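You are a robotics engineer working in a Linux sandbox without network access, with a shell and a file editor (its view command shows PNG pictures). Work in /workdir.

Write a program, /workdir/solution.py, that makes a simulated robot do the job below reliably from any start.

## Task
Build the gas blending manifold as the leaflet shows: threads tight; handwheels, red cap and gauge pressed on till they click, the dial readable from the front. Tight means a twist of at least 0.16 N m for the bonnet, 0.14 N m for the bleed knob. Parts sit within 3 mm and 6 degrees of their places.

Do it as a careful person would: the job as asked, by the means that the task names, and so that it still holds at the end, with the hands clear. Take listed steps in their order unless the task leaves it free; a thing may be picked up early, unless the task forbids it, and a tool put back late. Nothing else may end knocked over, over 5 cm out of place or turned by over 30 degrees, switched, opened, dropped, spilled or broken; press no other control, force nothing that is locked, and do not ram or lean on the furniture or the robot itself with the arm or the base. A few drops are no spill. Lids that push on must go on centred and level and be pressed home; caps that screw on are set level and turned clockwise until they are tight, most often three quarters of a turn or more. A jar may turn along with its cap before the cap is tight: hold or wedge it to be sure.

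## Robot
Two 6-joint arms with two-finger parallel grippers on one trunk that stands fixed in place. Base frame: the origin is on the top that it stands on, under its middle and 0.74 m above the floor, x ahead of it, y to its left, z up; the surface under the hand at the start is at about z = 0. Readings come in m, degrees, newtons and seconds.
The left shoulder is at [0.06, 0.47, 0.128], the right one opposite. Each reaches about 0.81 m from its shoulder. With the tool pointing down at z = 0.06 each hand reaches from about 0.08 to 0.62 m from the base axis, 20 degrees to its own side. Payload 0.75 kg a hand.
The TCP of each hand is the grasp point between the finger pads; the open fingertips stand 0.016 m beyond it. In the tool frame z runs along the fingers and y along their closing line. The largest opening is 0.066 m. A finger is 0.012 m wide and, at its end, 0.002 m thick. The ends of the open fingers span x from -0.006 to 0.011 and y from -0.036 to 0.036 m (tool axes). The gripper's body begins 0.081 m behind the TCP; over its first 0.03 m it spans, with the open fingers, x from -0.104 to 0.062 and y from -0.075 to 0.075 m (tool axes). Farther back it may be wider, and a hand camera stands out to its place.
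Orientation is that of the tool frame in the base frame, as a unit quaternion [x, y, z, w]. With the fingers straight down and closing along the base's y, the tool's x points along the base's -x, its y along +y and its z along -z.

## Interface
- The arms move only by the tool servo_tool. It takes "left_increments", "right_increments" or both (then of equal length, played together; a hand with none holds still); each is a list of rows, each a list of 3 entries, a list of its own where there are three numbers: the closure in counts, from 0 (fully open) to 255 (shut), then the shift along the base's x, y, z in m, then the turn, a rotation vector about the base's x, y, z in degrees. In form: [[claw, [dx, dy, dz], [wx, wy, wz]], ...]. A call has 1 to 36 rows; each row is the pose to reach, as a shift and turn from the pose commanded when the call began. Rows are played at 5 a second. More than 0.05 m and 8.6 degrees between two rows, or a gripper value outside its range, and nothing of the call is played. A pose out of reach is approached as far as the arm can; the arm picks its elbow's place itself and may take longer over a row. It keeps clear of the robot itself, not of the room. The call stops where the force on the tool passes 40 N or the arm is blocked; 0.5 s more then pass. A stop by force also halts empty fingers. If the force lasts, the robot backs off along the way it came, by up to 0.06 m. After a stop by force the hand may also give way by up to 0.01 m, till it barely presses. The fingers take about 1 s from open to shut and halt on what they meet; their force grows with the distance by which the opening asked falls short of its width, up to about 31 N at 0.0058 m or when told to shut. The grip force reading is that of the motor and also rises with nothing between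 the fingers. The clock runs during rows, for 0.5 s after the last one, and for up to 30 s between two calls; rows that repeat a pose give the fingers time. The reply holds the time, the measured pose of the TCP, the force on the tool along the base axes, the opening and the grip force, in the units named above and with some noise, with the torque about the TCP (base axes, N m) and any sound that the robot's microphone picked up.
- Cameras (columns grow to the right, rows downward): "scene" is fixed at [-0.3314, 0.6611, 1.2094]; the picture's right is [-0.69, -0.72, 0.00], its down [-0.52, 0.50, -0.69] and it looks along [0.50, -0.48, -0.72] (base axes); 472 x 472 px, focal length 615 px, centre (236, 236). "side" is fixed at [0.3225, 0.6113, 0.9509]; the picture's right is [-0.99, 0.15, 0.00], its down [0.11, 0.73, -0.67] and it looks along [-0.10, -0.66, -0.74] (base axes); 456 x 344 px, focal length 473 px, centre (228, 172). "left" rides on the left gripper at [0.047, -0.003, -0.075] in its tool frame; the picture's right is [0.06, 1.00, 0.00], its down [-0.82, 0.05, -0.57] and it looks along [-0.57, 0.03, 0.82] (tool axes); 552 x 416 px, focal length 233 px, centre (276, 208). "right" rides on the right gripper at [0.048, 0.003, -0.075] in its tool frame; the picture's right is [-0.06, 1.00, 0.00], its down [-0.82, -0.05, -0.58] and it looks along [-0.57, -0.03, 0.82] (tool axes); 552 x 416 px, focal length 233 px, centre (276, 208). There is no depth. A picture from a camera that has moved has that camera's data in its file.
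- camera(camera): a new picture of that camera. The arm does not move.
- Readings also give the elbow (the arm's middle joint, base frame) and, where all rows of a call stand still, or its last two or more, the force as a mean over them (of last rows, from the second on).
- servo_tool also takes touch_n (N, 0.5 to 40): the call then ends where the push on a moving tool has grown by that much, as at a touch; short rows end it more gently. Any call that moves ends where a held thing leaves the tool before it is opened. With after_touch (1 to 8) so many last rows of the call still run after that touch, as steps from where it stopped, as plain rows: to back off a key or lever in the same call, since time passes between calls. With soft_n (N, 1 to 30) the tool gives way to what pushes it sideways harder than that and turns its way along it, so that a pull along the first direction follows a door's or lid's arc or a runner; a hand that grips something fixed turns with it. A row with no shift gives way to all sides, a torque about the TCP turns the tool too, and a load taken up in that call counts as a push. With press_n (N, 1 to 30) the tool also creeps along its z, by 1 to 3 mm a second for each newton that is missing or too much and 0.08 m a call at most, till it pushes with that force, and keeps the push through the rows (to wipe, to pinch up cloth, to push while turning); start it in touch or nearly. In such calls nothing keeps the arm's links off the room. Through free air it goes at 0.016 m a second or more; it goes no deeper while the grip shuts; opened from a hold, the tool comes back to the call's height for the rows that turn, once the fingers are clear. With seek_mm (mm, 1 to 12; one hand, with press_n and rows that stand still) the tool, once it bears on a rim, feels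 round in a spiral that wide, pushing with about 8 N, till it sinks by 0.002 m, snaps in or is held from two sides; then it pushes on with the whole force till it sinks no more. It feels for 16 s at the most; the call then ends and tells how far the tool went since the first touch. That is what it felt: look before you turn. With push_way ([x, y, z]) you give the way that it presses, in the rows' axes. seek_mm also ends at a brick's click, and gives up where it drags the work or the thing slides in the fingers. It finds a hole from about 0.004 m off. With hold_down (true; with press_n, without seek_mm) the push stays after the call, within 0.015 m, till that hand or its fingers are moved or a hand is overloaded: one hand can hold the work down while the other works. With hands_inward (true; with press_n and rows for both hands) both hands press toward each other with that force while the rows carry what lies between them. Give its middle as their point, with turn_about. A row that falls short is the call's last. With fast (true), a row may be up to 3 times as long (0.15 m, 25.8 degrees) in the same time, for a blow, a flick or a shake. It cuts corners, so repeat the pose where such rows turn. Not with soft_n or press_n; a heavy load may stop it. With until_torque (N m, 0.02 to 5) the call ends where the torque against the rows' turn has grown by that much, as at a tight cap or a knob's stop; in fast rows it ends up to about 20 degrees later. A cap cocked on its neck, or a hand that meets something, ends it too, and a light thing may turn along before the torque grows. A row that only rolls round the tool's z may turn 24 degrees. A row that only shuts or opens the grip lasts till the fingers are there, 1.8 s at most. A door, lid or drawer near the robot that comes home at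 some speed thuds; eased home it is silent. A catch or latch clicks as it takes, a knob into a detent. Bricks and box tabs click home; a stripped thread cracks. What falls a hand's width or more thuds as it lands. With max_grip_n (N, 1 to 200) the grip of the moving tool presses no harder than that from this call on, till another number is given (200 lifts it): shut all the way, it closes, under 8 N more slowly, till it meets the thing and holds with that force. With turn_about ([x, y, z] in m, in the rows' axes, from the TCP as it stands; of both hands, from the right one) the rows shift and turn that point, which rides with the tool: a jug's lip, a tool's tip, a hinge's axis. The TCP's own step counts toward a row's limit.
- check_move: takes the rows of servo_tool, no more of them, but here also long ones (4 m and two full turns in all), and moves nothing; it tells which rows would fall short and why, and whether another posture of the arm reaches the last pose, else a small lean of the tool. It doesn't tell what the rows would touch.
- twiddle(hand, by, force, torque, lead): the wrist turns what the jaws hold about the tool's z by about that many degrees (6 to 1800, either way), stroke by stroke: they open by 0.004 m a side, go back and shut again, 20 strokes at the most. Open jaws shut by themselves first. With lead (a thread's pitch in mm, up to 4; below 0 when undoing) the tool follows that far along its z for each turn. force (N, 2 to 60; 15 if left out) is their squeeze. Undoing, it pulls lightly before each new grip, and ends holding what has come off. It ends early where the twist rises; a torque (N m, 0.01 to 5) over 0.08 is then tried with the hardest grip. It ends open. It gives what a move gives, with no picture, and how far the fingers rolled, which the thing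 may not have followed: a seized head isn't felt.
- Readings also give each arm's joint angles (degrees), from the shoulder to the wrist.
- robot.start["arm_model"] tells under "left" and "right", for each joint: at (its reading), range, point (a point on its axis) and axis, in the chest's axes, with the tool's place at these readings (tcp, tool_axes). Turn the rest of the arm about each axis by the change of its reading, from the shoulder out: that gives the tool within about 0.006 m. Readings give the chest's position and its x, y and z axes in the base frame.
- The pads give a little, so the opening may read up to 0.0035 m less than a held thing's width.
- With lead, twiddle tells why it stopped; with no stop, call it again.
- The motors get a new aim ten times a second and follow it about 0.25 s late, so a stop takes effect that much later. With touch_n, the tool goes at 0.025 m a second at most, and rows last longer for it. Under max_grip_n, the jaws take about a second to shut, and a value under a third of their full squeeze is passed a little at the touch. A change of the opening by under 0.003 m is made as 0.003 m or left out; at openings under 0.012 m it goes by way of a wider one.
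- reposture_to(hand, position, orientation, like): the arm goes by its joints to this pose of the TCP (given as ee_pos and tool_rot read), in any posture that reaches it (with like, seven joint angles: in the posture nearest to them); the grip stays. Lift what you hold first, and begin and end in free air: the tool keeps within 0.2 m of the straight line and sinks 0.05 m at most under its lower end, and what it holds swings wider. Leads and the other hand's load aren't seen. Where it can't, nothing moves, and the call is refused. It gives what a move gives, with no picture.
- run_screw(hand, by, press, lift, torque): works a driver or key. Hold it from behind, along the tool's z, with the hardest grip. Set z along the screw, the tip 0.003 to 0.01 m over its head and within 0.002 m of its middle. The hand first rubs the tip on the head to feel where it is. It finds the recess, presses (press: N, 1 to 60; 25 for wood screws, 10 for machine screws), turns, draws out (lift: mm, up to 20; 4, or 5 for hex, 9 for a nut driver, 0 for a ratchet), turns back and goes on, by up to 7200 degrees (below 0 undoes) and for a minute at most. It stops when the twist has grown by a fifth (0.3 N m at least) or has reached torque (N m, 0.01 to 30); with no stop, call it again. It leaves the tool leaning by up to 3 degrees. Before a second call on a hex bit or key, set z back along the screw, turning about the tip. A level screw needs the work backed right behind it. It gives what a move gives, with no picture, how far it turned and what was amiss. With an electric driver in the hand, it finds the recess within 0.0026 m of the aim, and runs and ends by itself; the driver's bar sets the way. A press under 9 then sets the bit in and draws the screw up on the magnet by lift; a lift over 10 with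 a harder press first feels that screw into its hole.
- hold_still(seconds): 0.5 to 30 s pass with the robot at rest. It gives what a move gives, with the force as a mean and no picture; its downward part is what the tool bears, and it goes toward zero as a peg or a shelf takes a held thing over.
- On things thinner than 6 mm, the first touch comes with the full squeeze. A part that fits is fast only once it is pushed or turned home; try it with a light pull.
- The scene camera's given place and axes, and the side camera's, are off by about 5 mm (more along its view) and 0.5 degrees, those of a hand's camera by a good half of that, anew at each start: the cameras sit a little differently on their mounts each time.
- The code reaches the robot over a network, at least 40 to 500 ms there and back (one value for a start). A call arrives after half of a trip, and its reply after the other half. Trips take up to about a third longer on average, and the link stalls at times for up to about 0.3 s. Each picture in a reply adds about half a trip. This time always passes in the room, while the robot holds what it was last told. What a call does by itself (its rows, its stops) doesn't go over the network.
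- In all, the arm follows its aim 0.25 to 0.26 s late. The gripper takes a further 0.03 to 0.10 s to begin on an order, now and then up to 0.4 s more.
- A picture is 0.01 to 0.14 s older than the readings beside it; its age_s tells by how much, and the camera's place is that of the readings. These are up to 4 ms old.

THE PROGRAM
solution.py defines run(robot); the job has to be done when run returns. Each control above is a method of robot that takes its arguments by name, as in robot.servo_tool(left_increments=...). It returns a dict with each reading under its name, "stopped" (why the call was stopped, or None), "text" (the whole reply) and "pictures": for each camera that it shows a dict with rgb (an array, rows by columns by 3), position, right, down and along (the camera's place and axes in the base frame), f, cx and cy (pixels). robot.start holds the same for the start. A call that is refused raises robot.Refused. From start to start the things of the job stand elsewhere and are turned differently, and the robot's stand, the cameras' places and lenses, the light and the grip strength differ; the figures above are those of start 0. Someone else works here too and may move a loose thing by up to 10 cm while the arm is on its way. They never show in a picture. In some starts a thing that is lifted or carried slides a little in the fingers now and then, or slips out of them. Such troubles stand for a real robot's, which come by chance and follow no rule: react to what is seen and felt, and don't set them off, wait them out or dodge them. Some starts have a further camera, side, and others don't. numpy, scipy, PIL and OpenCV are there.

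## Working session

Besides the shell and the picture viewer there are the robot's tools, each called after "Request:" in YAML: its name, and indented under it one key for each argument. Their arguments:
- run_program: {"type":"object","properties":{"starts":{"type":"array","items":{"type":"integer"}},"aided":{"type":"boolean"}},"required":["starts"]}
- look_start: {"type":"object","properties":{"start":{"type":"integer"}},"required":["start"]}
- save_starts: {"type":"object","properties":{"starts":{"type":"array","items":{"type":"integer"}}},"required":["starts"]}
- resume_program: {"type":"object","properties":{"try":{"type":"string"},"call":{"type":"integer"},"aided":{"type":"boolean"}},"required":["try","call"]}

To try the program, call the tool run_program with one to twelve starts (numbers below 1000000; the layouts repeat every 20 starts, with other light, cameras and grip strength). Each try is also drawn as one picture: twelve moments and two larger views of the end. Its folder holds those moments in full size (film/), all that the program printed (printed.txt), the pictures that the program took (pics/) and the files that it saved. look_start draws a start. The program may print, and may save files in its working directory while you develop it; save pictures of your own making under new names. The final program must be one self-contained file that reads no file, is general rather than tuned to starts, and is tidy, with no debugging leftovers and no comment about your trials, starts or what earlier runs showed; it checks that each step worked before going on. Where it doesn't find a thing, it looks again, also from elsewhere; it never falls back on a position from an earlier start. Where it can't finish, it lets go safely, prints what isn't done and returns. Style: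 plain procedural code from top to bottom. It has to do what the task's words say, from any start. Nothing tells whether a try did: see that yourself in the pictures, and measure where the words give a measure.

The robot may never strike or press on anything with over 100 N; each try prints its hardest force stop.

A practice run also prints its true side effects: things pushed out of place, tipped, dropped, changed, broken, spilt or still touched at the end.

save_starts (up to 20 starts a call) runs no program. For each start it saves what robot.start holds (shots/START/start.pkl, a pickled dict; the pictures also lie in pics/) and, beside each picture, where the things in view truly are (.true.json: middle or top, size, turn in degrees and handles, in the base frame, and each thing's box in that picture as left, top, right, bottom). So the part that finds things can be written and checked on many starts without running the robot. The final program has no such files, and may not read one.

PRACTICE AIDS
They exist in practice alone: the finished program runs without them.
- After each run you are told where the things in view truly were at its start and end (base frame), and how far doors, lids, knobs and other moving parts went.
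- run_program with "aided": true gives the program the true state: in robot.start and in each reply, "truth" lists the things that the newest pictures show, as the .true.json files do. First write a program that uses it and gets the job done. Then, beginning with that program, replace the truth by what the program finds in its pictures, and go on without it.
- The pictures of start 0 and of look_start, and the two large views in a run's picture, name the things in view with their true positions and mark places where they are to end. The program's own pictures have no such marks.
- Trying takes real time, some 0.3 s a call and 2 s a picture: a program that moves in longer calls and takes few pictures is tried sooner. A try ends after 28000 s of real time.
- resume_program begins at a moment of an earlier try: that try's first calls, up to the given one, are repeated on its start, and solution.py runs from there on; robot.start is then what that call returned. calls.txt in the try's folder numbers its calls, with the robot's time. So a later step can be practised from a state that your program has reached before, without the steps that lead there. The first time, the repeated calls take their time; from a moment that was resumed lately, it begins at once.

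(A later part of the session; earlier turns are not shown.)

Request:
run_program:
  starts: [44,45,46,47,48,49]
  aided: false

```text
start 44: the program ran to its end; ended at 1886 s after 821 calls; force stops 0; side effects: none; picture: runs/039_start44/film.png
truly, at the start (base frame, m): manifold block middle [0.342, -0.249, 0.033], turned -89.0 degrees; valve seat middle [0.248, 0.1, 0.017], turned -90.0 degrees; valve stem middle [0.306, 0.1, 0.024], turned -90.0 degrees; valve seat middle [0.248, 0.045, 0.017], turned -90.0 degrees; valve stem middle [0.306, 0.045, 0.024], turned -90.0 degrees; stem packing middle [0.366, 0.045, 0.02], turned -90.0 degrees; valve seat middle [0.248, -0.01, 0.017], turned -90.0 degrees; valve stem middle [0.306, -0.01, 0.024], turned -90.0 degrees; stem packing middle [0.366, -0.01, 0.02], turned -90.0 degrees; bonnet middle [0.248, -0.473, 0.025], turned -90.0 degrees; black handwheel middle [0.312, -0.535, 0.018], turned -90.0 degrees; bonnet middle [0.248, -0.535, 0.025], turned -90.0 degrees; green handwheel middle [0.312, -0.597, 0.018], turned -90.0 degrees; bonnet middle [0.248, -0.597, 0.025], turned -90.0 degrees; orange handwheel middle [0.312, -0.473, 0.018], turned -90.0 degrees; bleed knob middle [0.412, 0.08, 0.019], turned -90.0 degrees
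truly, at the end (base frame, m): manifold block middle [0.341, -0.25, 0.033], turned -89.0 degrees; valve stem middle [0.342, -0.265, 0.08], turned -123.0 degrees; valve stem middle [0.341, -0.202, 0.08], turned -120.0 degrees; bonnet middle [0.34, -0.202, 0.064], turned 55.0 degrees; black handwheel middle [0.341, -0.202, 0.093], turned -89.0 degrees; bonnet middle [0.342, -0.265, 0.064], turned 54.0 degrees; green handwheel middle [0.342, -0.265, 0.093], turned -89.0 degrees; bonnet middle [0.343, -0.328, 0.064], turned 55.0 degrees; orange handwheel middle [0.344, -0.328, 0.093], turned -89.0 degrees; bleed knob middle [0.339, -0.148, 0.058], turned -161.0 degrees; red outlet cap middle [0.338, -0.107, 0.062], turned -115.0 degrees; line gauge middle [0.344, -0.389, 0.074], turned -88.0 degrees; orange towel middle [0.247, 0.31, 0.019], its own corners [[0.218, 0.262, 0.003], [0.162, 0.346, 0.003], [0.197, 0.359, 0.04], [0.371, 0.226, 0.003]], 36% lying open; manifold leaflet middle [0.571, -0.176, 0.133], turned -87.0 degrees; manifold parts board middle [0.32, -0.535, 0.008], turned -90.0 degrees; valve parts board middle [0.319, 0.043, 0.01], turned -90.0 degrees
Mishap: the arm was stopped: stopped in row 10 (right hand): the held thing left the tool; the commanded pose is now the measured one.
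Mishap: the gauge is not where it was.
Mishap: the gauge is not where it was.
The manifold is built.

start 45: the program ran to its end; ended at 1535 s after 699 calls; force stops 0; side effects: none; picture: runs/039_start45/film.png
truly, at the start (base frame, m): manifold block middle [0.323, -0.24, 0.033], turned -90.0 degrees; valve seat middle [0.248, 0.1, 0.017], turned -90.0 degrees; valve stem middle [0.306, 0.1, 0.024], turned -90.0 degrees; stem packing middle [0.366, 0.1, 0.02], turned -90.0 degrees; valve seat middle [0.248, 0.045, 0.017], turned -90.0 degrees; valve stem middle [0.306, 0.045, 0.024], turned -90.0 degrees; stem packing middle [0.366, 0.045, 0.02], turned -90.0 degrees; valve seat middle [0.248, -0.01, 0.017], turned -90.0 degrees; valve stem middle [0.306, -0.01, 0.024], turned -90.0 degrees; stem packing middle [0.366, -0.01, 0.02], turned -90.0 degrees; bonnet middle [0.248, -0.473, 0.025], turned -90.0 degrees; black handwheel middle [0.312, -0.535, 0.018], turned -90.0 degrees; bonnet middle [0.248, -0.535, 0.025], turned -90.0 degrees; green handwheel middle [0.312, -0.597, 0.018], turned -90.0 degrees; bonnet middle [0.248, -0.597, 0.025], turned -90.0 degrees; orange handwheel middle [0.312, -0.473, 0.018], turned -90.0 degrees
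truly, at the end (base frame, m): manifold block middle [0.323, -0.24, 0.033], turned -90.0 degrees; valve stem middle [0.322, -0.318, 0.08], turned -126.0 degrees; valve stem middle [0.322, -0.255, 0.08], turned -123.0 degrees; valve stem middle [0.324, -0.192, 0.08], turned -124.0 degrees; bonnet middle [0.323, -0.192, 0.064], turned 52.0 degrees; black handwheel middle [0.324, -0.192, 0.093], turned -91.0 degrees; bonnet middle [0.323, -0.255, 0.064], turned 52.0 degrees; green handwheel middle [0.322, -0.255, 0.093], turned -90.0 degrees; bonnet middle [0.322, -0.318, 0.064], turned 52.0 degrees; orange handwheel middle [0.322, -0.318, 0.093], turned -91.0 degrees; bleed knob middle [0.323, -0.138, 0.058], turned -156.0 degrees; red outlet cap middle [0.323, -0.097, 0.062], turned -118.0 degrees; line gauge middle [0.322, -0.379, 0.074], turned -90.0 degrees; orange towel middle [0.247, 0.31, 0.019], its own corners [[0.218, 0.262, 0.003], [0.162, 0.346, 0.003], [0.197, 0.359, 0.04], [0.371, 0.226, 0.003]], 36% lying open; manifold leaflet middle [0.582, -0.264, 0.133], turned -89.0 degrees; manifold parts board middle [0.32, -0.535, 0.008], turned -90.0 degrees
The manifold is built.

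start 46: the program ran to its end; ended at 1240 s after 727 calls; force stops 0; side effects: none; picture: runs/039_start46/film.png
truly, at the start (base frame, m): manifold block middle [0.326, -0.249, 0.033], turned -89.0 degrees; valve seat middle [0.248, 0.1, 0.017], turned -90.0 degrees; valve stem middle [0.306, 0.1, 0.024], turned -90.0 degrees; stem packing middle [0.366, 0.1, 0.02], turned -90.0 degrees; valve seat middle [0.248, 0.045, 0.017], turned -90.0 degrees; valve stem middle [0.306, 0.045, 0.024], turned -90.0 degrees; stem packing middle [0.366, 0.045, 0.02], turned -90.0 degrees; valve seat middle [0.248, -0.01, 0.017], turned -90.0 degrees; valve stem middle [0.306, -0.01, 0.024], turned -90.0 degrees; stem packing middle [0.366, -0.01, 0.02], turned -90.0 degrees; bonnet middle [0.248, -0.473, 0.025], turned -90.0 degrees; black handwheel middle [0.312, -0.535, 0.018], turned -90.0 degrees; bonnet middle [0.248, -0.535, 0.025], turned -90.0 degrees; green handwheel middle [0.312, -0.597, 0.018], turned -90.0 degrees; bonnet middle [0.248, -0.597, 0.025], turned -90.0 degrees; orange handwheel middle [0.312, -0.473, 0.018], turned -90.0 degrees
truly, at the end (base frame, m): manifold block middle [0.325, -0.249, 0.033], turned -89.0 degrees; valve stem middle [0.327, -0.327, 0.08], turned -127.0 degrees; valve stem middle [0.325, -0.264, 0.08], turned -125.0 degrees; valve stem middle [0.324, -0.201, 0.08], turned -123.0 degrees; bonnet middle [0.325, -0.201, 0.064], turned 53.0 degrees; black handwheel middle [0.324, -0.201, 0.093], turned -89.0 degrees; bonnet middle [0.325, -0.264, 0.064], turned 55.0 degrees; green handwheel middle [0.325, -0.264, 0.093], turned -89.0 degrees; bonnet middle [0.326, -0.327, 0.064], turned 55.0 degrees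; orange handwheel middle [0.327, -0.327, 0.093], turned -89.0 degrees; bleed knob middle [0.324, -0.147, 0.058], turned 168.0 degrees; red outlet cap middle [0.323, -0.106, 0.062], turned -129.0 degrees; line gauge middle [0.327, -0.388, 0.074], turned -89.0 degrees; orange towel middle [0.247, 0.31, 0.019], its own corners [[0.218, 0.262, 0.003], [0.162, 0.346, 0.003], [0.197, 0.359, 0.04], [0.371, 0.226, 0.003]], 36% lying open; manifold leaflet middle [0.565, -0.268, 0.133], turned -85.0 degrees; manifold parts board middle [0.319, -0.535, 0.008], turned -90.0 degrees
The manifold is built.

start 47: the program ran to its end; ended at 1180 s after 711 calls; force stops 0; side effects: none; picture: runs/039_start47/film.png
truly, at the start (base frame, m): manifold block middle [0.323, -0.242, 0.033], turned -97.0 degrees; valve seat middle [0.248, 0.1, 0.017], turned -90.0 degrees; valve stem middle [0.306, 0.1, 0.024], turned -90.0 degrees; stem packing middle [0.366, 0.1, 0.02], turned -90.0 degrees; valve seat middle [0.248, 0.045, 0.017], turned -90.0 degrees; valve stem middle [0.306, 0.045, 0.024], turned -90.0 degrees; stem packing middle [0.366, 0.045, 0.02], turned -90.0 degrees; valve seat middle [0.248, -0.01, 0.017], turned -90.0 degrees; valve stem middle [0.306, -0.01, 0.024], turned -90.0 degrees; stem packing middle [0.366, -0.01, 0.02], turned -90.0 degrees; bonnet middle [0.248, -0.473, 0.025], turned -90.0 degrees; black handwheel middle [0.312, -0.535, 0.018], turned -90.0 degrees; bonnet middle [0.248, -0.535, 0.025], turned -90.0 degrees; green handwheel middle [0.312, -0.597, 0.018], turned -90.0 degrees; bonnet middle [0.248, -0.597, 0.025], turned -90.0 degrees; orange handwheel middle [0.312, -0.473, 0.018], turned -90.0 degrees
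truly, at the end (base frame, m): manifold block middle [0.322, -0.242, 0.033], turned -96.0 degrees; valve seat middle [0.314, -0.32, 0.058], turned -137.0 degrees; valve stem middle [0.314, -0.32, 0.08], turned -133.0 degrees; stem packing middle [0.315, -0.32, 0.073], turned -128.0 degrees; valve seat middle [0.32, -0.257, 0.058], turned -137.0 degrees; valve stem middle [0.321, -0.257, 0.08], turned -132.0 degrees; stem packing middle [0.32, -0.257, 0.073], turned -126.0 degrees; valve seat middle [0.328, -0.194, 0.058], turned -135.0 degrees; valve stem middle [0.328, -0.194, 0.08], turned -129.0 degrees; stem packing middle [0.328, -0.194, 0.073], turned -106.0 degrees; bonnet middle [0.328, -0.195, 0.064], turned 41.0 degrees; black handwheel middle [0.328, -0.194, 0.093], turned -96.0 degrees; bonnet middle [0.321, -0.257, 0.064], turned 47.0 degrees; green handwheel middle [0.321, -0.257, 0.093], turned -96.0 degrees; bonnet middle [0.314, -0.32, 0.064], turned 47.0 degrees; orange handwheel middle [0.314, -0.32, 0.093], turned -96.0 degrees
The manifold is built.

start 48: the program ran to its end; ended at 1164 s after 711 calls; force stops 0; side effects: none; picture: runs/039_start48/film.png
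truly, at the start (base frame, m): manifold block middle [0.321, -0.238, 0.033], turned -102.0 degrees; valve seat middle [0.248, 0.1, 0.017], turned -90.0 degrees; valve stem middle [0.306, 0.1, 0.024], turned -90.0 degrees; stem packing middle [0.366, 0.1, 0.02], turned -90.0 degrees; valve seat middle [0.248, 0.045, 0.017], turned -90.0 degrees; valve stem middle [0.306, 0.045, 0.024], turned -90.0 degrees; stem packing middle [0.366, 0.045, 0.02], turned -90.0 degrees; valve seat middle [0.248, -0.01, 0.017], turned -90.0 degrees; valve stem middle [0.306, -0.01, 0.024], turned -90.0 degrees; stem packing middle [0.366, -0.01, 0.02], turned -90.0 degrees; bonnet middle [0.248, -0.473, 0.025], turned -90.0 degrees; black handwheel middle [0.312, -0.535, 0.018], turned -90.0 degrees; bonnet middle [0.248, -0.535, 0.025], turned -90.0 degrees; green handwheel middle [0.312, -0.597, 0.018], turned -90.0 degrees; bonnet middle [0.248, -0.597, 0.025], turned -90.0 degrees; orange handwheel middle [0.312, -0.473, 0.018], turned -90.0 degrees
truly, at the end (base frame, m): manifold block middle [0.32, -0.238, 0.033], turned -102.0 degrees; valve seat middle [0.304, -0.315, 0.058], turned -144.0 degrees; valve stem middle [0.304, -0.315, 0.08], turned -137.0 degrees; stem packing middle [0.304, -0.315, 0.073], turned -133.0 degrees; valve seat middle [0.318, -0.252, 0.058], turned -141.0 degrees; valve stem middle [0.318, -0.253, 0.08], turned -136.0 degrees; stem packing middle [0.318, -0.253, 0.073], turned -131.0 degrees; valve seat middle [0.33, -0.191, 0.058], turned -140.0 degrees; valve stem middle [0.33, -0.191, 0.08], turned -140.0 degrees; bonnet middle [0.33, -0.191, 0.064], turned 40.0 degrees; black handwheel middle [0.33, -0.191, 0.093], turned -108.0 degrees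; bonnet middle [0.317, -0.253, 0.064], turned 33.0 degrees; green handwheel middle [0.318, -0.253, 0.093], turned -102.0 degrees; bonnet middle [0.304, -0.314, 0.064], turned 35.0 degrees; orange handwheel middle [0.304, -0.315, 0.093], turned -103.0 degrees; bleed knob middle [0.341, -0.138, 0.058], turned -174.0 degrees
The manifold is built.

start 49: the program ran to its end; ended at 1073 s after 616 calls; force stops 0; side effects: none; picture: runs/039_start49/film.png
truly, at the start (base frame, m): manifold block middle [0.323, -0.247, 0.033], turned -85.0 degrees; valve seat middle [0.248, 0.1, 0.017], turned -90.0 degrees; valve stem middle [0.306, 0.1, 0.024], turned -90.0 degrees; stem packing middle [0.366, 0.1, 0.02], turned -90.0 degrees; valve seat middle [0.248, 0.045, 0.017], turned -90.0 degrees; valve stem middle [0.306, 0.045, 0.024], turned -90.0 degrees; stem packing middle [0.366, 0.045, 0.02], turned -90.0 degrees; valve seat middle [0.248, -0.01, 0.017], turned -90.0 degrees; valve stem middle [0.306, -0.01, 0.024], turned -90.0 degrees; stem packing middle [0.366, -0.01, 0.02], turned -90.0 degrees; bonnet middle [0.248, -0.473, 0.025], turned -90.0 degrees; black handwheel middle [0.312, -0.535, 0.018], turned -90.0 degrees; bonnet middle [0.248, -0.535, 0.025], turned -90.0 degrees; green handwheel middle [0.312, -0.597, 0.018], turned -90.0 degrees; bonnet middle [0.248, -0.597, 0.025], turned -90.0 degrees; orange handwheel middle [0.312, -0.473, 0.018], turned -90.0 degrees
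truly, at the end (base frame, m): manifold block middle [0.323, -0.247, 0.033], turned -85.0 degrees; bonnet middle [0.319, -0.199, 0.064], turned 57.0 degrees; black handwheel middle [0.319, -0.199, 0.093], turned -85.0 degrees; bonnet middle [0.324, -0.262, 0.064], turned 56.0 degrees; green handwheel middle [0.324, -0.262, 0.093], turned -86.0 degrees; bonnet middle [0.329, -0.324, 0.064], turned 58.0 degrees; orange handwheel middle [0.33, -0.324, 0.093], turned -85.0 degrees; bleed knob middle [0.418, 0.08, 0.02], turned -113.0 degrees; red outlet cap middle [0.413, 0.01, 0.017], turned -90.0 degrees; line gauge middle [0.386, -0.535, 0.03], turned -90.0 degrees; orange towel middle [0.248, 0.31, 0.019], its own corners [[0.218, 0.262, 0.003], [0.162, 0.346, 0.003], [0.197, 0.359, 0.04], [0.371, 0.225, 0.003]], 36% lying open; manifold leaflet middle [0.569, -0.143, 0.133], turned -89.0 degrees; manifold parts board middle [0.32, -0.535, 0.008], turned -90.0 degrees; valve parts board middle [0.321, 0.045, 0.01], turned -90.0 degrees
Mishap: the arm was stopped: stopped in row 8 (right hand): the held thing left the tool; the commanded pose is now the measured one.
Mishap: the knob lies where the hand cannot get at it.
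Mishap: the knob lies where the hand cannot get at it.
Mishap: the knob lies where the hand cannot get at it.
Mishap: the knob lies where the hand cannot get at it.
Mishap: the knob lies where the hand cannot get at it.
Mishap: the knob lies where the hand cannot get at it.
Mishap: the knob lies where the hand cannot get at it.
Giving up: the knob could not be mounted.
Not done: bleed knob, red cap, gauge.
```

```bash
cd /workdir && cat runs/039_start49/printed.txt && tail -60 runs/039_start49/calls.txt | cut -c1-220; ls runs/039_start49/pics | tail -40
```

```text
Mishap: the arm was stopped: stopped in row 8 (right hand): the held thing left the tool; the commanded pose is now the measured one.
Mishap: the knob lies where the hand cannot get at it.
Mishap: the knob lies where the hand cannot get at it.
Mishap: the knob lies where the hand cannot get at it.
Mishap: the knob lies where the hand cannot get at it.
Mishap: the knob lies where the hand cannot get at it.
Mishap: the knob lies where the hand cannot get at it.
Mishap: the knob lies where the hand cannot get at it.
Giving up: the knob could not be mounted.
Not done: bleed knob, red cap, gauge.
557 917.6 s servo_tool
558 917.7 s camera
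559 919.4 s servo_tool
560 921.7 s servo_tool
561 921.8 s camera
562 923.5 s servo_tool
563 925.4 s servo_tool
564 925.5 s camera
565 936.1 s servo_tool
566 936.2 s camera
567 942.2 s servo_tool
568 945.1 s servo_tool
569 945.2 s camera
570 951.9 s servo_tool
571 954.6 s servo_tool
572 954.7 s camera
573 956.5 s servo_tool
574 958.7 s servo_tool
575 958.8 s camera
576 961.0 s servo_tool
577 962.9 s servo_tool
578 963.0 s camera
579 974.5 s servo_tool
580 974.6 s camera
581 980.1 s servo_tool
582 983.1 s servo_tool
583 983.1 s camera
584 990.2 s servo_tool
585 993.0 s servo_tool
586 993.1 s camera
587 994.9 s servo_tool
588 997.1 s servo_tool
589 997.2 s camera
590 999.1 s servo_tool
591 1001.1 s servo_tool
592 1001.2 s camera
593 1012.9 s servo_tool
594 1013.0 s camera
595 1018.5 s servo_tool
596 1021.6 s servo_tool
597 1021.6 s camera
598 1028.3 s servo_tool
599 1031.1 s servo_tool
600 1031.1 s camera
601 1032.9 s servo_tool
602 1035.1 s servo_tool
603 1035.2 s camera
604 1037.1 s servo_tool
605 1039.1 s servo_tool
606 1039.2 s camera
607 1049.7 s servo_tool
608 1049.8 s camera
609 1055.9 s servo_tool
610 1058.8 s servo_tool
611 1058.9 s camera
612 1065.0 s servo_tool
613 1067.8 s servo_tool
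614 1067.9 s camera
615 1069.7 s servo_tool
616 1073.3 s servo_tool
615_right.json
615_right.png
618_right.json
618_right.png
620_right.json
620_right.png
623_right.json
623_right.png
626_right.json
626_right.png
629_right.json
629_right.png
632_right.json
632_right.png
635_right.json
635_right.png
638_right.json
638_right.png
641_right.json
641_right.png
644_right.json
644_right.png
647_right.json
647_right.png
649_right.json
649_right.png
653_right.json
653_right.png
656_right.json
656_right.png
659_right.json
659_right.png
662_right.json
662_right.png
664_right.json
664_right.png
667_right.json
667_right.png
670_right.json
670_right.png
```

```bash
cd /workdir && sed -n 835,1330p solution.py
```

```text
        else:
            raise Hopeless(f"the {name} was not found")
    for y in 0, -110, 110:
        over = shift(block[0, 3], block[1, 3] + y, 0)
        move(rig, over @ upright(0, 0, 260, 0, 10))
        if discover(rig, look(rig), "leaflet", over @ shift(160, 0, 0), 130) is not None:
            break


# ---------------------------------------------------------------- choosing poses of the hand

CARRY_HEIGHT = 125.0
PATIENCE = 4500.0  # seconds after which the job is given up


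def obstacles(rig, spared=None):
    """Points all over the block, the nests and the parts that are not in the hand."""
    solids = [s for name in ("block", *MATS) for s in moved(rig.bare[name], rig.places[name])]
    solids += [s for part in rig.parts if part.holder in rig.places and part is not spared
               for s in moved(SHAPES[part.kind], rig.places[part.holder] @ part.pose)]
    return np.vstack([s["points"][::2] for s in solids if not s["flat"]])


def floor_height(rig, point):
    """The height of what lies under a point: the block, its plate, a mat or the table."""
    tops = [("block", 21, 161, BODY_TOP), ("block", 48, 167, 10.9)]
    for name, x, y, height in tops + [(name, 115, half_width, MAT_TOP) for name, (half_width, _) in MATS.items()]:
        if (np.abs(carry(inv(rig.places[name]), point)[:2]) < (x, y)).all():
            return height
    return 0.0


def hand_room(rig, pose, hand, points):
    """How near the hand at a pose comes to the points, the floor or the leaflet."""
    points = carry(inv(pose), points)
    body = carry(pose, np.vstack([s["points"] for s in HAND_BODY]))
    lowest = body[body[:, 2].argmin()]
    return min(*[(points @ s["normals"].T - s["offsets"]).max(1).min() for s in hand],
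               lowest[2] - min(floor_height(rig, lowest), MAT_TOP) - 3,
               leaflet_room(rig, carry(pose, HAND_POINTS)) - 12)


def overreach(pose):
    """How far the hand at a pose sticks out over the robot's own stand."""
    points = carry(pose, HAND_POINTS)
    return max(0.0, SHOULDER[0] + BASE_RADIUS - (points[:, 0] + 0.4 * points[:, 2]).min())


def choose(rig, options, opening, spared=None, rise=0.0, room=0.0):
    """Of options that are a cost and tool poses, the cheapest whose poses have room and are in reach, also raised."""
    points, hand, best, least = obstacles(rig, spared), hand_screens(opening) + HAND_BODY, None, np.inf
    for option in sorted(options, key=lambda option: option[0]):
        cost, *poses = option
        if cost < least and all(posture(shift(0, 0, z) @ pose) is not None for pose in poses for z in (0, rise)):
            clear = min(hand_room(rig, pose, hand, points) for pose in poses)
            outside = max(overreach(pose) for pose in poses)
            cost += 30 * max(0.0, 2 - clear) + 2 * outside
            if cost < least and clear > room and outside < 100:
                best, least = option, cost
    if best is None:
        raise OutOfReach("no pose of the hand reaches there")
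    return best[1]


def raised(pose):
    """The pose over a tool pose from which the empty hand can pass over everything."""
    return shift(0, 0, max(0.0, CARRY_HEIGHT + 10 - pose[2, 3])) @ pose


def rise_clear(rig):
    """Lifts the hand straight up till it, and what it holds, can pass over everything."""
    held = [carry(part.pose, s["points"]) for part in rig.parts if part.holder == "hand" for s in SHAPES[part.kind]]
    low = carry(tool_pose(rig), np.vstack([FINGER_TIP] + held))[:, 2].min()
    if low < CARRY_HEIGHT - 15:
        lift(rig, CARRY_HEIGHT - 5 - low, stride=15)


def behind_block(rig, camera, points):
    """Which points the block's body hides from a camera."""
    body = moved(rig.bare["block"][1:2], inv(camera) @ rig.places["block"])[0]
    return entry_depth(body, carry(inv(camera), points), 0.0) < 0.98


def overlook(rig, spot, distance, aslant=False):
    """A picture of a spot from above or aslant, with the spot in the part that the open fingers leave free."""
    if rig.reply["t"] > PATIENCE:
        raise Hopeless("there have been too many mishaps")
    back = shift(0.21 * distance - 47.6, 0, 75 - 0.98 * distance)
    ahead = bearing(shift(*spot))
    goals = [(abs(abs(yaw) - 80 * aslant) + 3 * abs(lean - 30 * aslant), upright(*spot, ahead + yaw, lean) @ back)
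             for yaw in (0, -40, 40, -80, 80) for lean in (-12, 0, 15, 30, 45)]
    around = np.add(spot, rectangle(-12, 12, -12, 12, 0))
    goal = choose(rig, [(cost + 40 * behind_block(rig, goal @ LENS, around).sum(), goal, raised(goal))
                        for cost, goal in goals], 66)
    rise_clear(rig)
    if all(part.holder != "hand" for part in rig.parts):
        rig.claw = 0
    travel(rig, raised(goal), goal)
    return look(rig)


def rediscover(rig, name):
    """Looks for the block or a mat round the place where it was last seen, and gives the picture and its pose."""
    last = rig.places[name]
    for x, y in (0, 0), (-70, 0), (70, 0), (0, -90), (0, 90):
        near = shift(x, y, 0) @ last
        view = overlook(rig, near[:3, 3], 300)
        place = discover(rig, view, name, near, 110)
        if place is not None:
            return view, place
    raise Trouble(f"the {name} was not found")


def look_at(rig, name, focus, distance):
    """A picture of a point of the block or a mat, and the pose of that thing in it."""
    view = overlook(rig, carry(rig.places[name], focus), distance)
    place = locate(rig, view, name, focus, (6, 3, 2))
    return rediscover(rig, name) if place is None else (view, place)


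# ---------------------------------------------------------------- keeping track of the loose parts

def resting(kind, tilt):
    """The pose of a part that rests at a tilt, with its middle over the origin."""
    pose = turn(1, tilt) @ shift(0, 0, -MIDDLES[kind])
    return shift(0, 0, -min(carry(pose, s["points"])[:, 2].min() for s in SHAPES[kind])) @ pose


def nearest_mat(rig, pose):
    return min(MATS, key=lambda name: np.linalg.norm((rig.places[name] - pose)[:3, 3]))


def lose(part, pose, why):
    part.holder, part.pose, part.in_place = None, pose, False
    raise Trouble(f"the {part.kind} {why}")


def screens_round(rig, view, part, place):
    """What of the block or the mat that a part is on, and of the other parts there, can hide it."""
    solids = moved(rig.bare[part.holder], np.eye(4), margin=0.0)
    for other in rig.parts:
        if other.holder == part.holder and other is not part and not other.in_place:
            solids += moved(SHAPES[other.kind], other.pose, margin=1.0)
    return moved([s for s in solids if not s["flat"]], inv(view["camera"]) @ place)


def sight_part(rig, view, part, place):
    """Fits a part where it should rest on a mat that is seen at a place; a stray one is first sought round there."""
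    guesses, spread = [place @ part.pose], (1, 1, 0.1, 0.5, 0.5, 0.1)
    if part.stray:
        lying = 20 < slant(part.pose) < 160
        frame = level(guesses[0] @ shift(0, 0, MIDDLES[part.kind]))
        inner, yaws = inv(frame) @ guesses[0], range(-16, 17, 8) if lying else [0]
        guesses += [view["camera"] @ seen @ inner
                    for _, seen in candidates(view, moved(SHAPES[part.kind], inner), frame, 9, 1.5, yaws, 3)]
        spread = (1.5, 1.5, 1.2, 1, 1, 5 if lying else 0.1)
    return fit_part(view, part.kind, guesses, spread, screens=screens_round(rig, view, part, place))


def check_loose_parts(rig, view, name, place):
    """Makes sure that the loose parts on a mat, as far as the picture shows their places, are still there."""
    for part in rig.parts:
        if part.holder == name and not part.in_place:
            solids, seen = SHAPES[part.kind], inv(view["camera"]) @ place @ part.pose
            screens = view["screens"] + screens_round(rig, view, part, place)
            shown = outline(view, solids, seen, screens)["weights"].sum()
            if shown > max(12, 0.5 * outline(view, solids, seen, whole=True)["weights"].sum()):
                _, share = sight_part(rig, view, part, place)
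                if share < 0.3:
                    lose(part, place @ part.pose, "is not where it was")


def mask_known(rig, view):
    """A copy of a picture in which the known parts and the edges of the other known things do not count."""
    free = np.ones_like(view["free"])
    height, width = free.shape
    for name, place in rig.places.items():
        for s in moved(thing_shape(rig, name), inv(view["camera"]) @ place):
            p = s["points"]
            shown = (p[:, 2] > 15) & (((p * s["one"]).sum(1) < 0) | ((p * s["other"]).sum(1) < 0))
            at = pixels(view, p[shown]).round().astype(np.int32)
            if s["radius"] < 40 and (name == "block" or s["group"] is not None) and len(at) > 2:
                cv2.fillConvexPoly(free, cv2.convexHull(at), 0)
            at = at[(at >= 0).all(1) & (at < (width, height)).all(1)]
            free[at[:, 1], at[:, 0]] = 0
    return dict(view, free=cv2.erode(free, np.ones((5, 5), np.uint8)))


def open_table(rig, point, margin=0.0):
    """Whether a point lies clear of the arm's base and, give or take a margin, of the leaflet."""
    return (np.linalg.norm((point - SHOULDER)[:2]) > BASE_RADIUS + 20
            and leaflet_room(rig, np.array([point[0] + 8 - margin, point[1], 3])) > 0)


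def plausible(part, share, pose):
    """The share of a lost part's outline that was found at a pose, less a doubt that grows with the distance."""
    return share - np.linalg.norm((pose - part.pose)[:2, 3]) / 2500


def spot_part(rig, view, part, middles, span, step, count, propped=False):
    """Where a picture may show a part round some points, as (share, pose), the likeliest first.

    The part is taken to rest on level ground, or else to be propped up at any tilt.
    """
    eye, taken, guesses = view["camera"][:3, 3], obstacles(rig, part)[::3], []
    for tilt in range(10, min(180, max(TILTS[part.kind]) + 40), 20) if propped else TILTS[part.kind]:
        for yaw in np.linspace(0, 360, round(23 * np.sin(np.radians(tilt))) + 1, endpoint=False):
            lying = turn(2, yaw) @ resting(part.kind, tilt)
            solids = moved(SHAPES[part.kind], lying)
            for middle in middles:
                frame = shift(*middle[:2], floor_height(rig, middle))
                guesses += [(score, (view["camera"] @ pose)[:3, 3], tilt, lying)
                            for score, pose in candidates(view, solids, frame, span, step, [0], 2)]
    found, tried = [], []
    for _, point, tilt, lying in sorted(guesses, key=lambda guess: -guess[0]):
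        point = eye + (point - eye) * (floor_height(rig, point) - eye[2]) / (point[2] - eye[2])
        if not open_table(rig, point):
            continue
        if sum(np.linalg.norm(point - other) < 10 and tilt == same for other, same in tried) >= 4:
            continue
        pose = shift(*point) @ lying
        inner = carry(inv(pose), taken)
        if not propped and any(((inner @ s["normals"].T - s["offsets"]).max(1) < -6).any() for s in SHAPES[part.kind]):
            continue
        tried.append((point, tilt))
        spread = (5, 5, 6, 8, 8, 8) if propped else (3, 3, 0.3, 0.3, 0.3, 8 if tilt % 180 else 0.1)
        found.append(fit_part(view, part.kind, [pose], spread, (6, 4, 2, 2) if propped else (4, 2, 2))[::-1])
        if len(found) == count:
            break
    found = [(share, pose) for share, pose in found if open_table(rig, carry(pose, (0, 0, MIDDLES[part.kind])))]
    return sorted(found, key=lambda hit: -plausible(part, *hit))


def examine(rig, part, point):
    """The pose of a part near a point on which close pictures from two sides agree best, as (share, pose)."""
    views, poses = [], []
    for aslant in False, True:
        views.append(mask_known(rig, overlook(rig, point, 160, aslant)))
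        hits = [(share, 0.06 * propped, pose) for propped in (False, True)
                for share, pose in spot_part(rig, views[-1], part, [point], 15, 1.5, 16, propped)[:6]]
        if not poses:
            share, _, pose = max(hits, key=lambda hit: hit[0] - hit[1], default=(0.0, 0.0, None))
            if share < 0.45:
                return 0.0, None
            point = carry(pose, (0, 0, MIDDLES[part.kind]))
        poses += [hit[1:] for hit in hits]
    shares = [np.mean([fit_part(view, part.kind, [pose], (2, 2, 0.5, 1, 1, 3), (5, 3, 2))[1] for view in views]) - doubt
              for doubt, pose in poses]
    pose = poses[np.argmax(shares)][1]
    return plausible(part, max(shares), pose), pose


def hidden_corners(rig, view, cells):
    """For each square cell of the table, how many of its corners a picture does not show well."""
    corners = (cells[:, None] + rectangle(-30, 30, -30, 30, 10)).reshape(-1, 3)
    seen = carry(inv(view["camera"]), corners)
    hidden = (np.abs(pixels(view, seen) - view["centre"]) > view["centre"]).any(1)
    hidden |= np.linalg.norm(seen, axis=1) > 390
    for screen in view["screens"]:
        hidden |= entry_depth(screen, seen, 0.0) < 1
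    return (hidden | behind_block(rig, view["camera"], corners)).reshape(-1, 4).sum(1)


def likely_spots(rig, view, part, cells):
    """The few distinct points in some cells where a picture most likely shows a part, resting flat or propped up."""
    for propped in False, True:
        points = []
        for share, pose in spot_part(rig, view, part, cells, 30, 3.0, 60, propped):
            point = carry(pose, (0, 0, MIDDLES[part.kind]))
            new = all(np.linalg.norm(point - other) > 15 for other in points)
            if new and share > 0.42 + 0.06 * propped and len(points) < 3:
                points.append(point)
                yield point


def sweep(rig, part, cells):
    """Overlooks cells of the table in their order, and gives for each picture the points worth a closer look."""
    while len(cells):
        hidden = np.minimum(np.arange(len(cells)), 1)
        with suppress(OutOfReach):
            view = mask_known(rig, overlook(rig, cells[0], 290))
            hidden *= hidden_corners(rig, view, cells)
            yield likely_spots(rig, view, part, cells[hidden < 3])
        cells = cells[hidden > 0]


def search(rig, part):
    """Searches the table for a part in ever wider rounds about where it was lost, and gives its pose.

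    The longer the search has lasted, the less clear a sighting it settles for.
    """
    lost = part.pose[:3, 3] * (1, 1, 0)
    middle = np.mean([rig.places[name][:3, 3] for name in MATS], axis=0)
    cells = [middle + (x, y, 0) for x in range(-180, 301, 60) for y in range(-480, 481, 60)]
    cells = [cell for cell in cells if open_table(rig, cell, 38)]
    cells = np.array([lost] + sorted(cells, key=lambda cell: np.linalg.norm(cell - lost)))
    checked, best, needed = [], (0.0, None), 0.58
    for radius, enough in (150, 0.46), (300, 0.42), (np.inf, 0.38):
        for points in sweep(rig, part, cells[np.linalg.norm(cells - lost, axis=1) < radius]):
            for point in points:
                if all(np.linalg.norm(point - other) > 15 for other in checked):
                    checked.append(point)
                    with suppress(OutOfReach):
                        best = max(best, examine(rig, part, point), key=lambda hit: hit[0])
                if best[0] > needed:
                    return best[1]
            needed = max(0.46, needed - 0.04)
        if best[0] > enough:
            return best[1]
    raise Hopeless(f"the {part.kind} was not found")


def find(rig, part):
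    """Finds a lost part: in its pocket, dropped into its place on the block, or else anywhere on the table."""
    for name, pocket in part.pockets.items():
        view, place = look_at(rig, name, carry(pocket, (0, 0, MIDDLES[part.kind])), 160)
        guess = SimpleNamespace(kind=part.kind, holder=name, pose=pocket, stray=False)
        pose, share = sight_part(rig, view, guess, place)
        if share > 0.55:
            part.holder, part.pose, part.stray = name, inv(place) @ pose, False
            return
    pose = search(rig, part)
    name = nearest_mat(rig, pose)
    part.holder, part.pose, part.stray = name, inv(rig.places[name]) @ pose, True


# ---------------------------------------------------------------- taking a part

def grip_pose(kind, yaw, lean):
    """The tool's pose in the axes of an upright part that it grips."""
    contact = 5.0 if lean else 1.0 if kind in THREADS else 3.7
    return upright(0, 0, GRIPS[kind][1], yaw, lean) @ shift(-contact, 0, -16)


def upright_grips(kind, spot):
    """The tool poses, each with a cost, that grip a part which stands at a spot."""
    usual = GRIPS[kind][2]
    first = bearing(spot) - heading(spot) if usual else -heading(spot)
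    yaws = [(abs(yaw) / 2, first + yaw) for yaw in range(-120, 121, 15)]
    if kind == "gauge":
        yaws = [(abs(yaw) + 5 * (side < 0), side + yaw) for side in (90, -90) for yaw in range(-30, 31, 15)]
    return [(cost + 2 * abs(lean - usual), spot @ grip_pose(kind, yaw, lean))
            for cost, yaw in yaws for lean in (0, 20, 30, 40, 48)]


def cross_grip(kind, spot, yaw, lean, roll=0):
    """The tool's pose that grips a fallen part across its middle; at yaw 0 its tip leans to the part's top end."""
    middle = carry(spot, (0, 0, MIDDLES[kind] + 2.5 * (kind == "seat" and slant(spot) < 160)))
    ahead = heading(spot @ turn(2, 90)) - 90
    return shift(*middle) @ turn(2, ahead + yaw) @ turn(0, roll) @ turn(1, 180 - lean) @ shift(-3.7, 0, -12)


def fallen_grips(kind, spot):
    """The tool poses that grip a fallen part, cheapest where they lean by half of a quarter turn or of its tilt."""
    inverted, options = slant(spot) > 160, []
    for yaw in range(0, 360, 15 if inverted else 180):
        for lean in range(-52, 57, 3):
            for roll in [0] if inverted else [0, -15, 15]:
                pose = cross_grip(kind, spot, yaw, lean, roll)
                left = 180 - slant(inv(spot) @ pose) - 90 * inverted
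                options.append(((left ** 2 + 0.85 * lean ** 2) / 90 + 4 * abs(roll), pose))
    return options


def choose_grip(rig, part, spot):
    """The fingers' opening and a grip, in the axes of a part that rests at a spot, for which the hand has room."""
    floor = floor_height(rig, carry(spot, (0, 0, MIDDLES[part.kind])))
    for spare, room in (18, 0.5), (9, 0), (8, -6):
        opening, options = GRIPS[part.kind][0] + spare, []
        tips = np.vstack([FINGER_TIP + (0, side * opening / 2, 0) for side in (1, -1)])
        for cost, pose in (fallen_grips if part.fallen else upright_grips)(part.kind, spot):
            short = max(0.0, floor + 0.5 - carry(pose, tips)[:, 2].min())
            options.append((cost + (3 * short ** 2 if part.fallen else 50 * short), shift(0, 0, short) @ pose))
        with suppress(OutOfReach):
            return opening, inv(spot) @ choose(rig, options, opening, part, CARRY_HEIGHT - spot[2, 3], room)
    lose(part, spot, "lies where the hand cannot get at it")


def squared(pose, kind):
    """A held part's pose as the flat pads leave it: midway between them and parallel to them."""
    x, _, z = carry(pose, (0, 0, MIDDLES[kind]))
    return shift(x, 0, z) @ turn(1, np.degrees(np.arctan2(pose[0, 2], pose[2, 2]))) @ shift(0, 0, -MIDDLES[kind])


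def track(rig, view, part, slips, spread):
    """Corrects the held part's pose, which can only slide along the pads and swing between them."""
    if part.kind == "cap":  # the grip squeezes it out of its shape
        return
    forth, up, swing = spread
    guesses = [tool_pose(rig) @ part.pose @ slip for slip in slips]
    pose, share = fit_part(view, part.kind, guesses, (forth, 0.02, up, 0.02, swing, 0.02), (3, 2, 2))
    if share > 0.45:
        part.pose = squared(inv(tool_pose(rig)) @ pose, part.kind)


def holds(rig, part):
    return rig.opening > GRIPS[part.kind][0] - 4.5


def check_hold(rig, part):
    if not holds(rig, part):
        raise Trouble(f"the {part.kind} slipped out of the fingers")


def review(rig, part):
    """Finds all lost parts, and makes sure from above that a part and its neighbours are where they were."""
    for other in rig.parts:
        if other.holder is None:
            find(rig, other)
    view, place = look_at(rig, part.holder, part.pose[:3, 3], 250)
    check_loose_parts(rig, view, part.holder, place)


def pick(rig, part):
    """Takes a part as it rests, and lifts it to the height for carrying."""
    name, place = part.holder, rig.places[part.holder]
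    spot = place @ part.pose
    part.fallen = slant(spot) > 20
    opening, grip = choose_grip(rig, part, spot)
    rig.claw = claw_counts(opening)
    travel(rig, shift(0, 0, max(45, CARRY_HEIGHT - spot[2, 3])) @ spot @ grip, shift(0, 0, 40) @ spot @ grip)
    for height, reaches in (9, (6, 3, 2)), (0.5, (3, 2)):
        view = look(rig)
        seen = locate(rig, view, name, part.pose[:3, 3], reaches)
        if seen is not None:
            place = seen
            if not part.stray:
                check_loose_parts(rig, view, name, place)
        spot, share = sight_part(rig, view, part, place)
        if share < 0.4:
            if seen is not None:
                part.pockets.pop(name, None)
            lose(part, place @ part.pose, "is not where it was")
        if part.stray:
            part.pose = inv(place) @ spot
        sink(rig, shift(0, 0, height) @ spot @ grip, FINGER_TIP[0], 0.7)
    for _ in range(3):
        if gap(spot @ grip, tool_pose(rig))[2] < 1:
            break
        sink(rig, spot @ grip, FINGER_TIP[0])
    set_claw(rig, 0)
    if abs(rig.opening - GRIPS[part.kind][0] + 1) > 3:
        lose(part, spot, "was not gripped")
    part.grip_yaw = heading(inv(spot) @ tool_pose(rig) @ turn(2, 90)) - 90
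    part.holder, part.pose = "hand", squared(inv(tool_pose(rig)) @ spot, part.kind)
    track(rig, look(rig), part, [shift(x, 0, 0) for x in (0, -1.5, 1.5)],
          (1.5, 1, 1) if part.fallen else (0.7, 0.05, 0.1))
    move(rig, shift(0, 0, 15) @ tool_pose(rig), shift(0, 0, max(20, CARRY_HEIGHT - spot[2, 3])) @ tool_pose(rig),
         stride=15)
    check_hold(rig, part)


def foot_place(rig, part, axis):
    return (inv(axis) @ tool_pose(rig) @ part.pose)[:3, 3]


def lower(rig, part, axis, aim, low, step=2.5):
    """Lowers the held part, with its foot aimed beside an axis, till it is borne or low enough."""
    stalls, drag = 0, 4.0
    for _ in range(40):
        before = foot_place(rig, part, axis)[2]
        if before < low + 0.7 or stalls == 4:
            break
        down = min(step, before - low)
        reply = sink(rig, axis @ shift(*aim, before - down) @ inv(part.pose), part.pose[:3, 3])
        force = reply["right_contact_force"][2]
        if before - foot_place(rig, part, axis)[2] > 0.4 * down:
            stalls, drag = 0, min(force, drag + 1)
        else:
            stalls = 4 if force > drag + 4 else stalls + 1
    check_hold(rig, part)
    return foot_place(rig, part, axis)


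def let_go(rig, part):
    set_claw(rig, GRIPS[part.kind][0] + 14)
    lift(rig, 35, stride=12)


def choose_rest(rig, part):
    """A pose for the held part on a free spot of a mat, as nearly upright as the hand can lean."""
    kind, taken, options = part.kind, obstacles(rig)[:, :2], []
    size = max(np.linalg.norm(s["points"] - (0, 0, MIDDLES[kind]), axis=1).max() for s in SHAPES[kind])
    rests = [(1.3 * tilt + 4 * off, resting(kind, tilt + off), side) for tilt in TILTS[kind]
             for off in ((0, 3) if tilt == 0 else (0,) if tilt == 180 else (0, 5, 10)) for side in (0, 180)]
    rests = [(cost, rest, turn(2, side)) for cost, rest, side in rests
             if slant(rest @ turn(2, side) @ inv(part.pose)) > 122]
    grid = [(x, y, MAT_TOP) for x in range(-75, 76, 30) for y in (-55, -27, 0, 27, 55)]
    for name in MATS:
        for spot in carry(rig.places[name], grid):
            room = np.linalg.norm(taken - spot[:2], axis=1).min() - size
            far = np.linalg.norm(spot - tool_pose(rig)[:3, 3])
            for cost, rest, side in rests if room > 3 else []:
                for yaw in range(0, 360, 30):
                    pose = shift(*spot) @ turn(2, yaw) @ rest
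                    again = [cross_grip(kind, pose, 180, 46)] if slant(pose) > 20 else []
```

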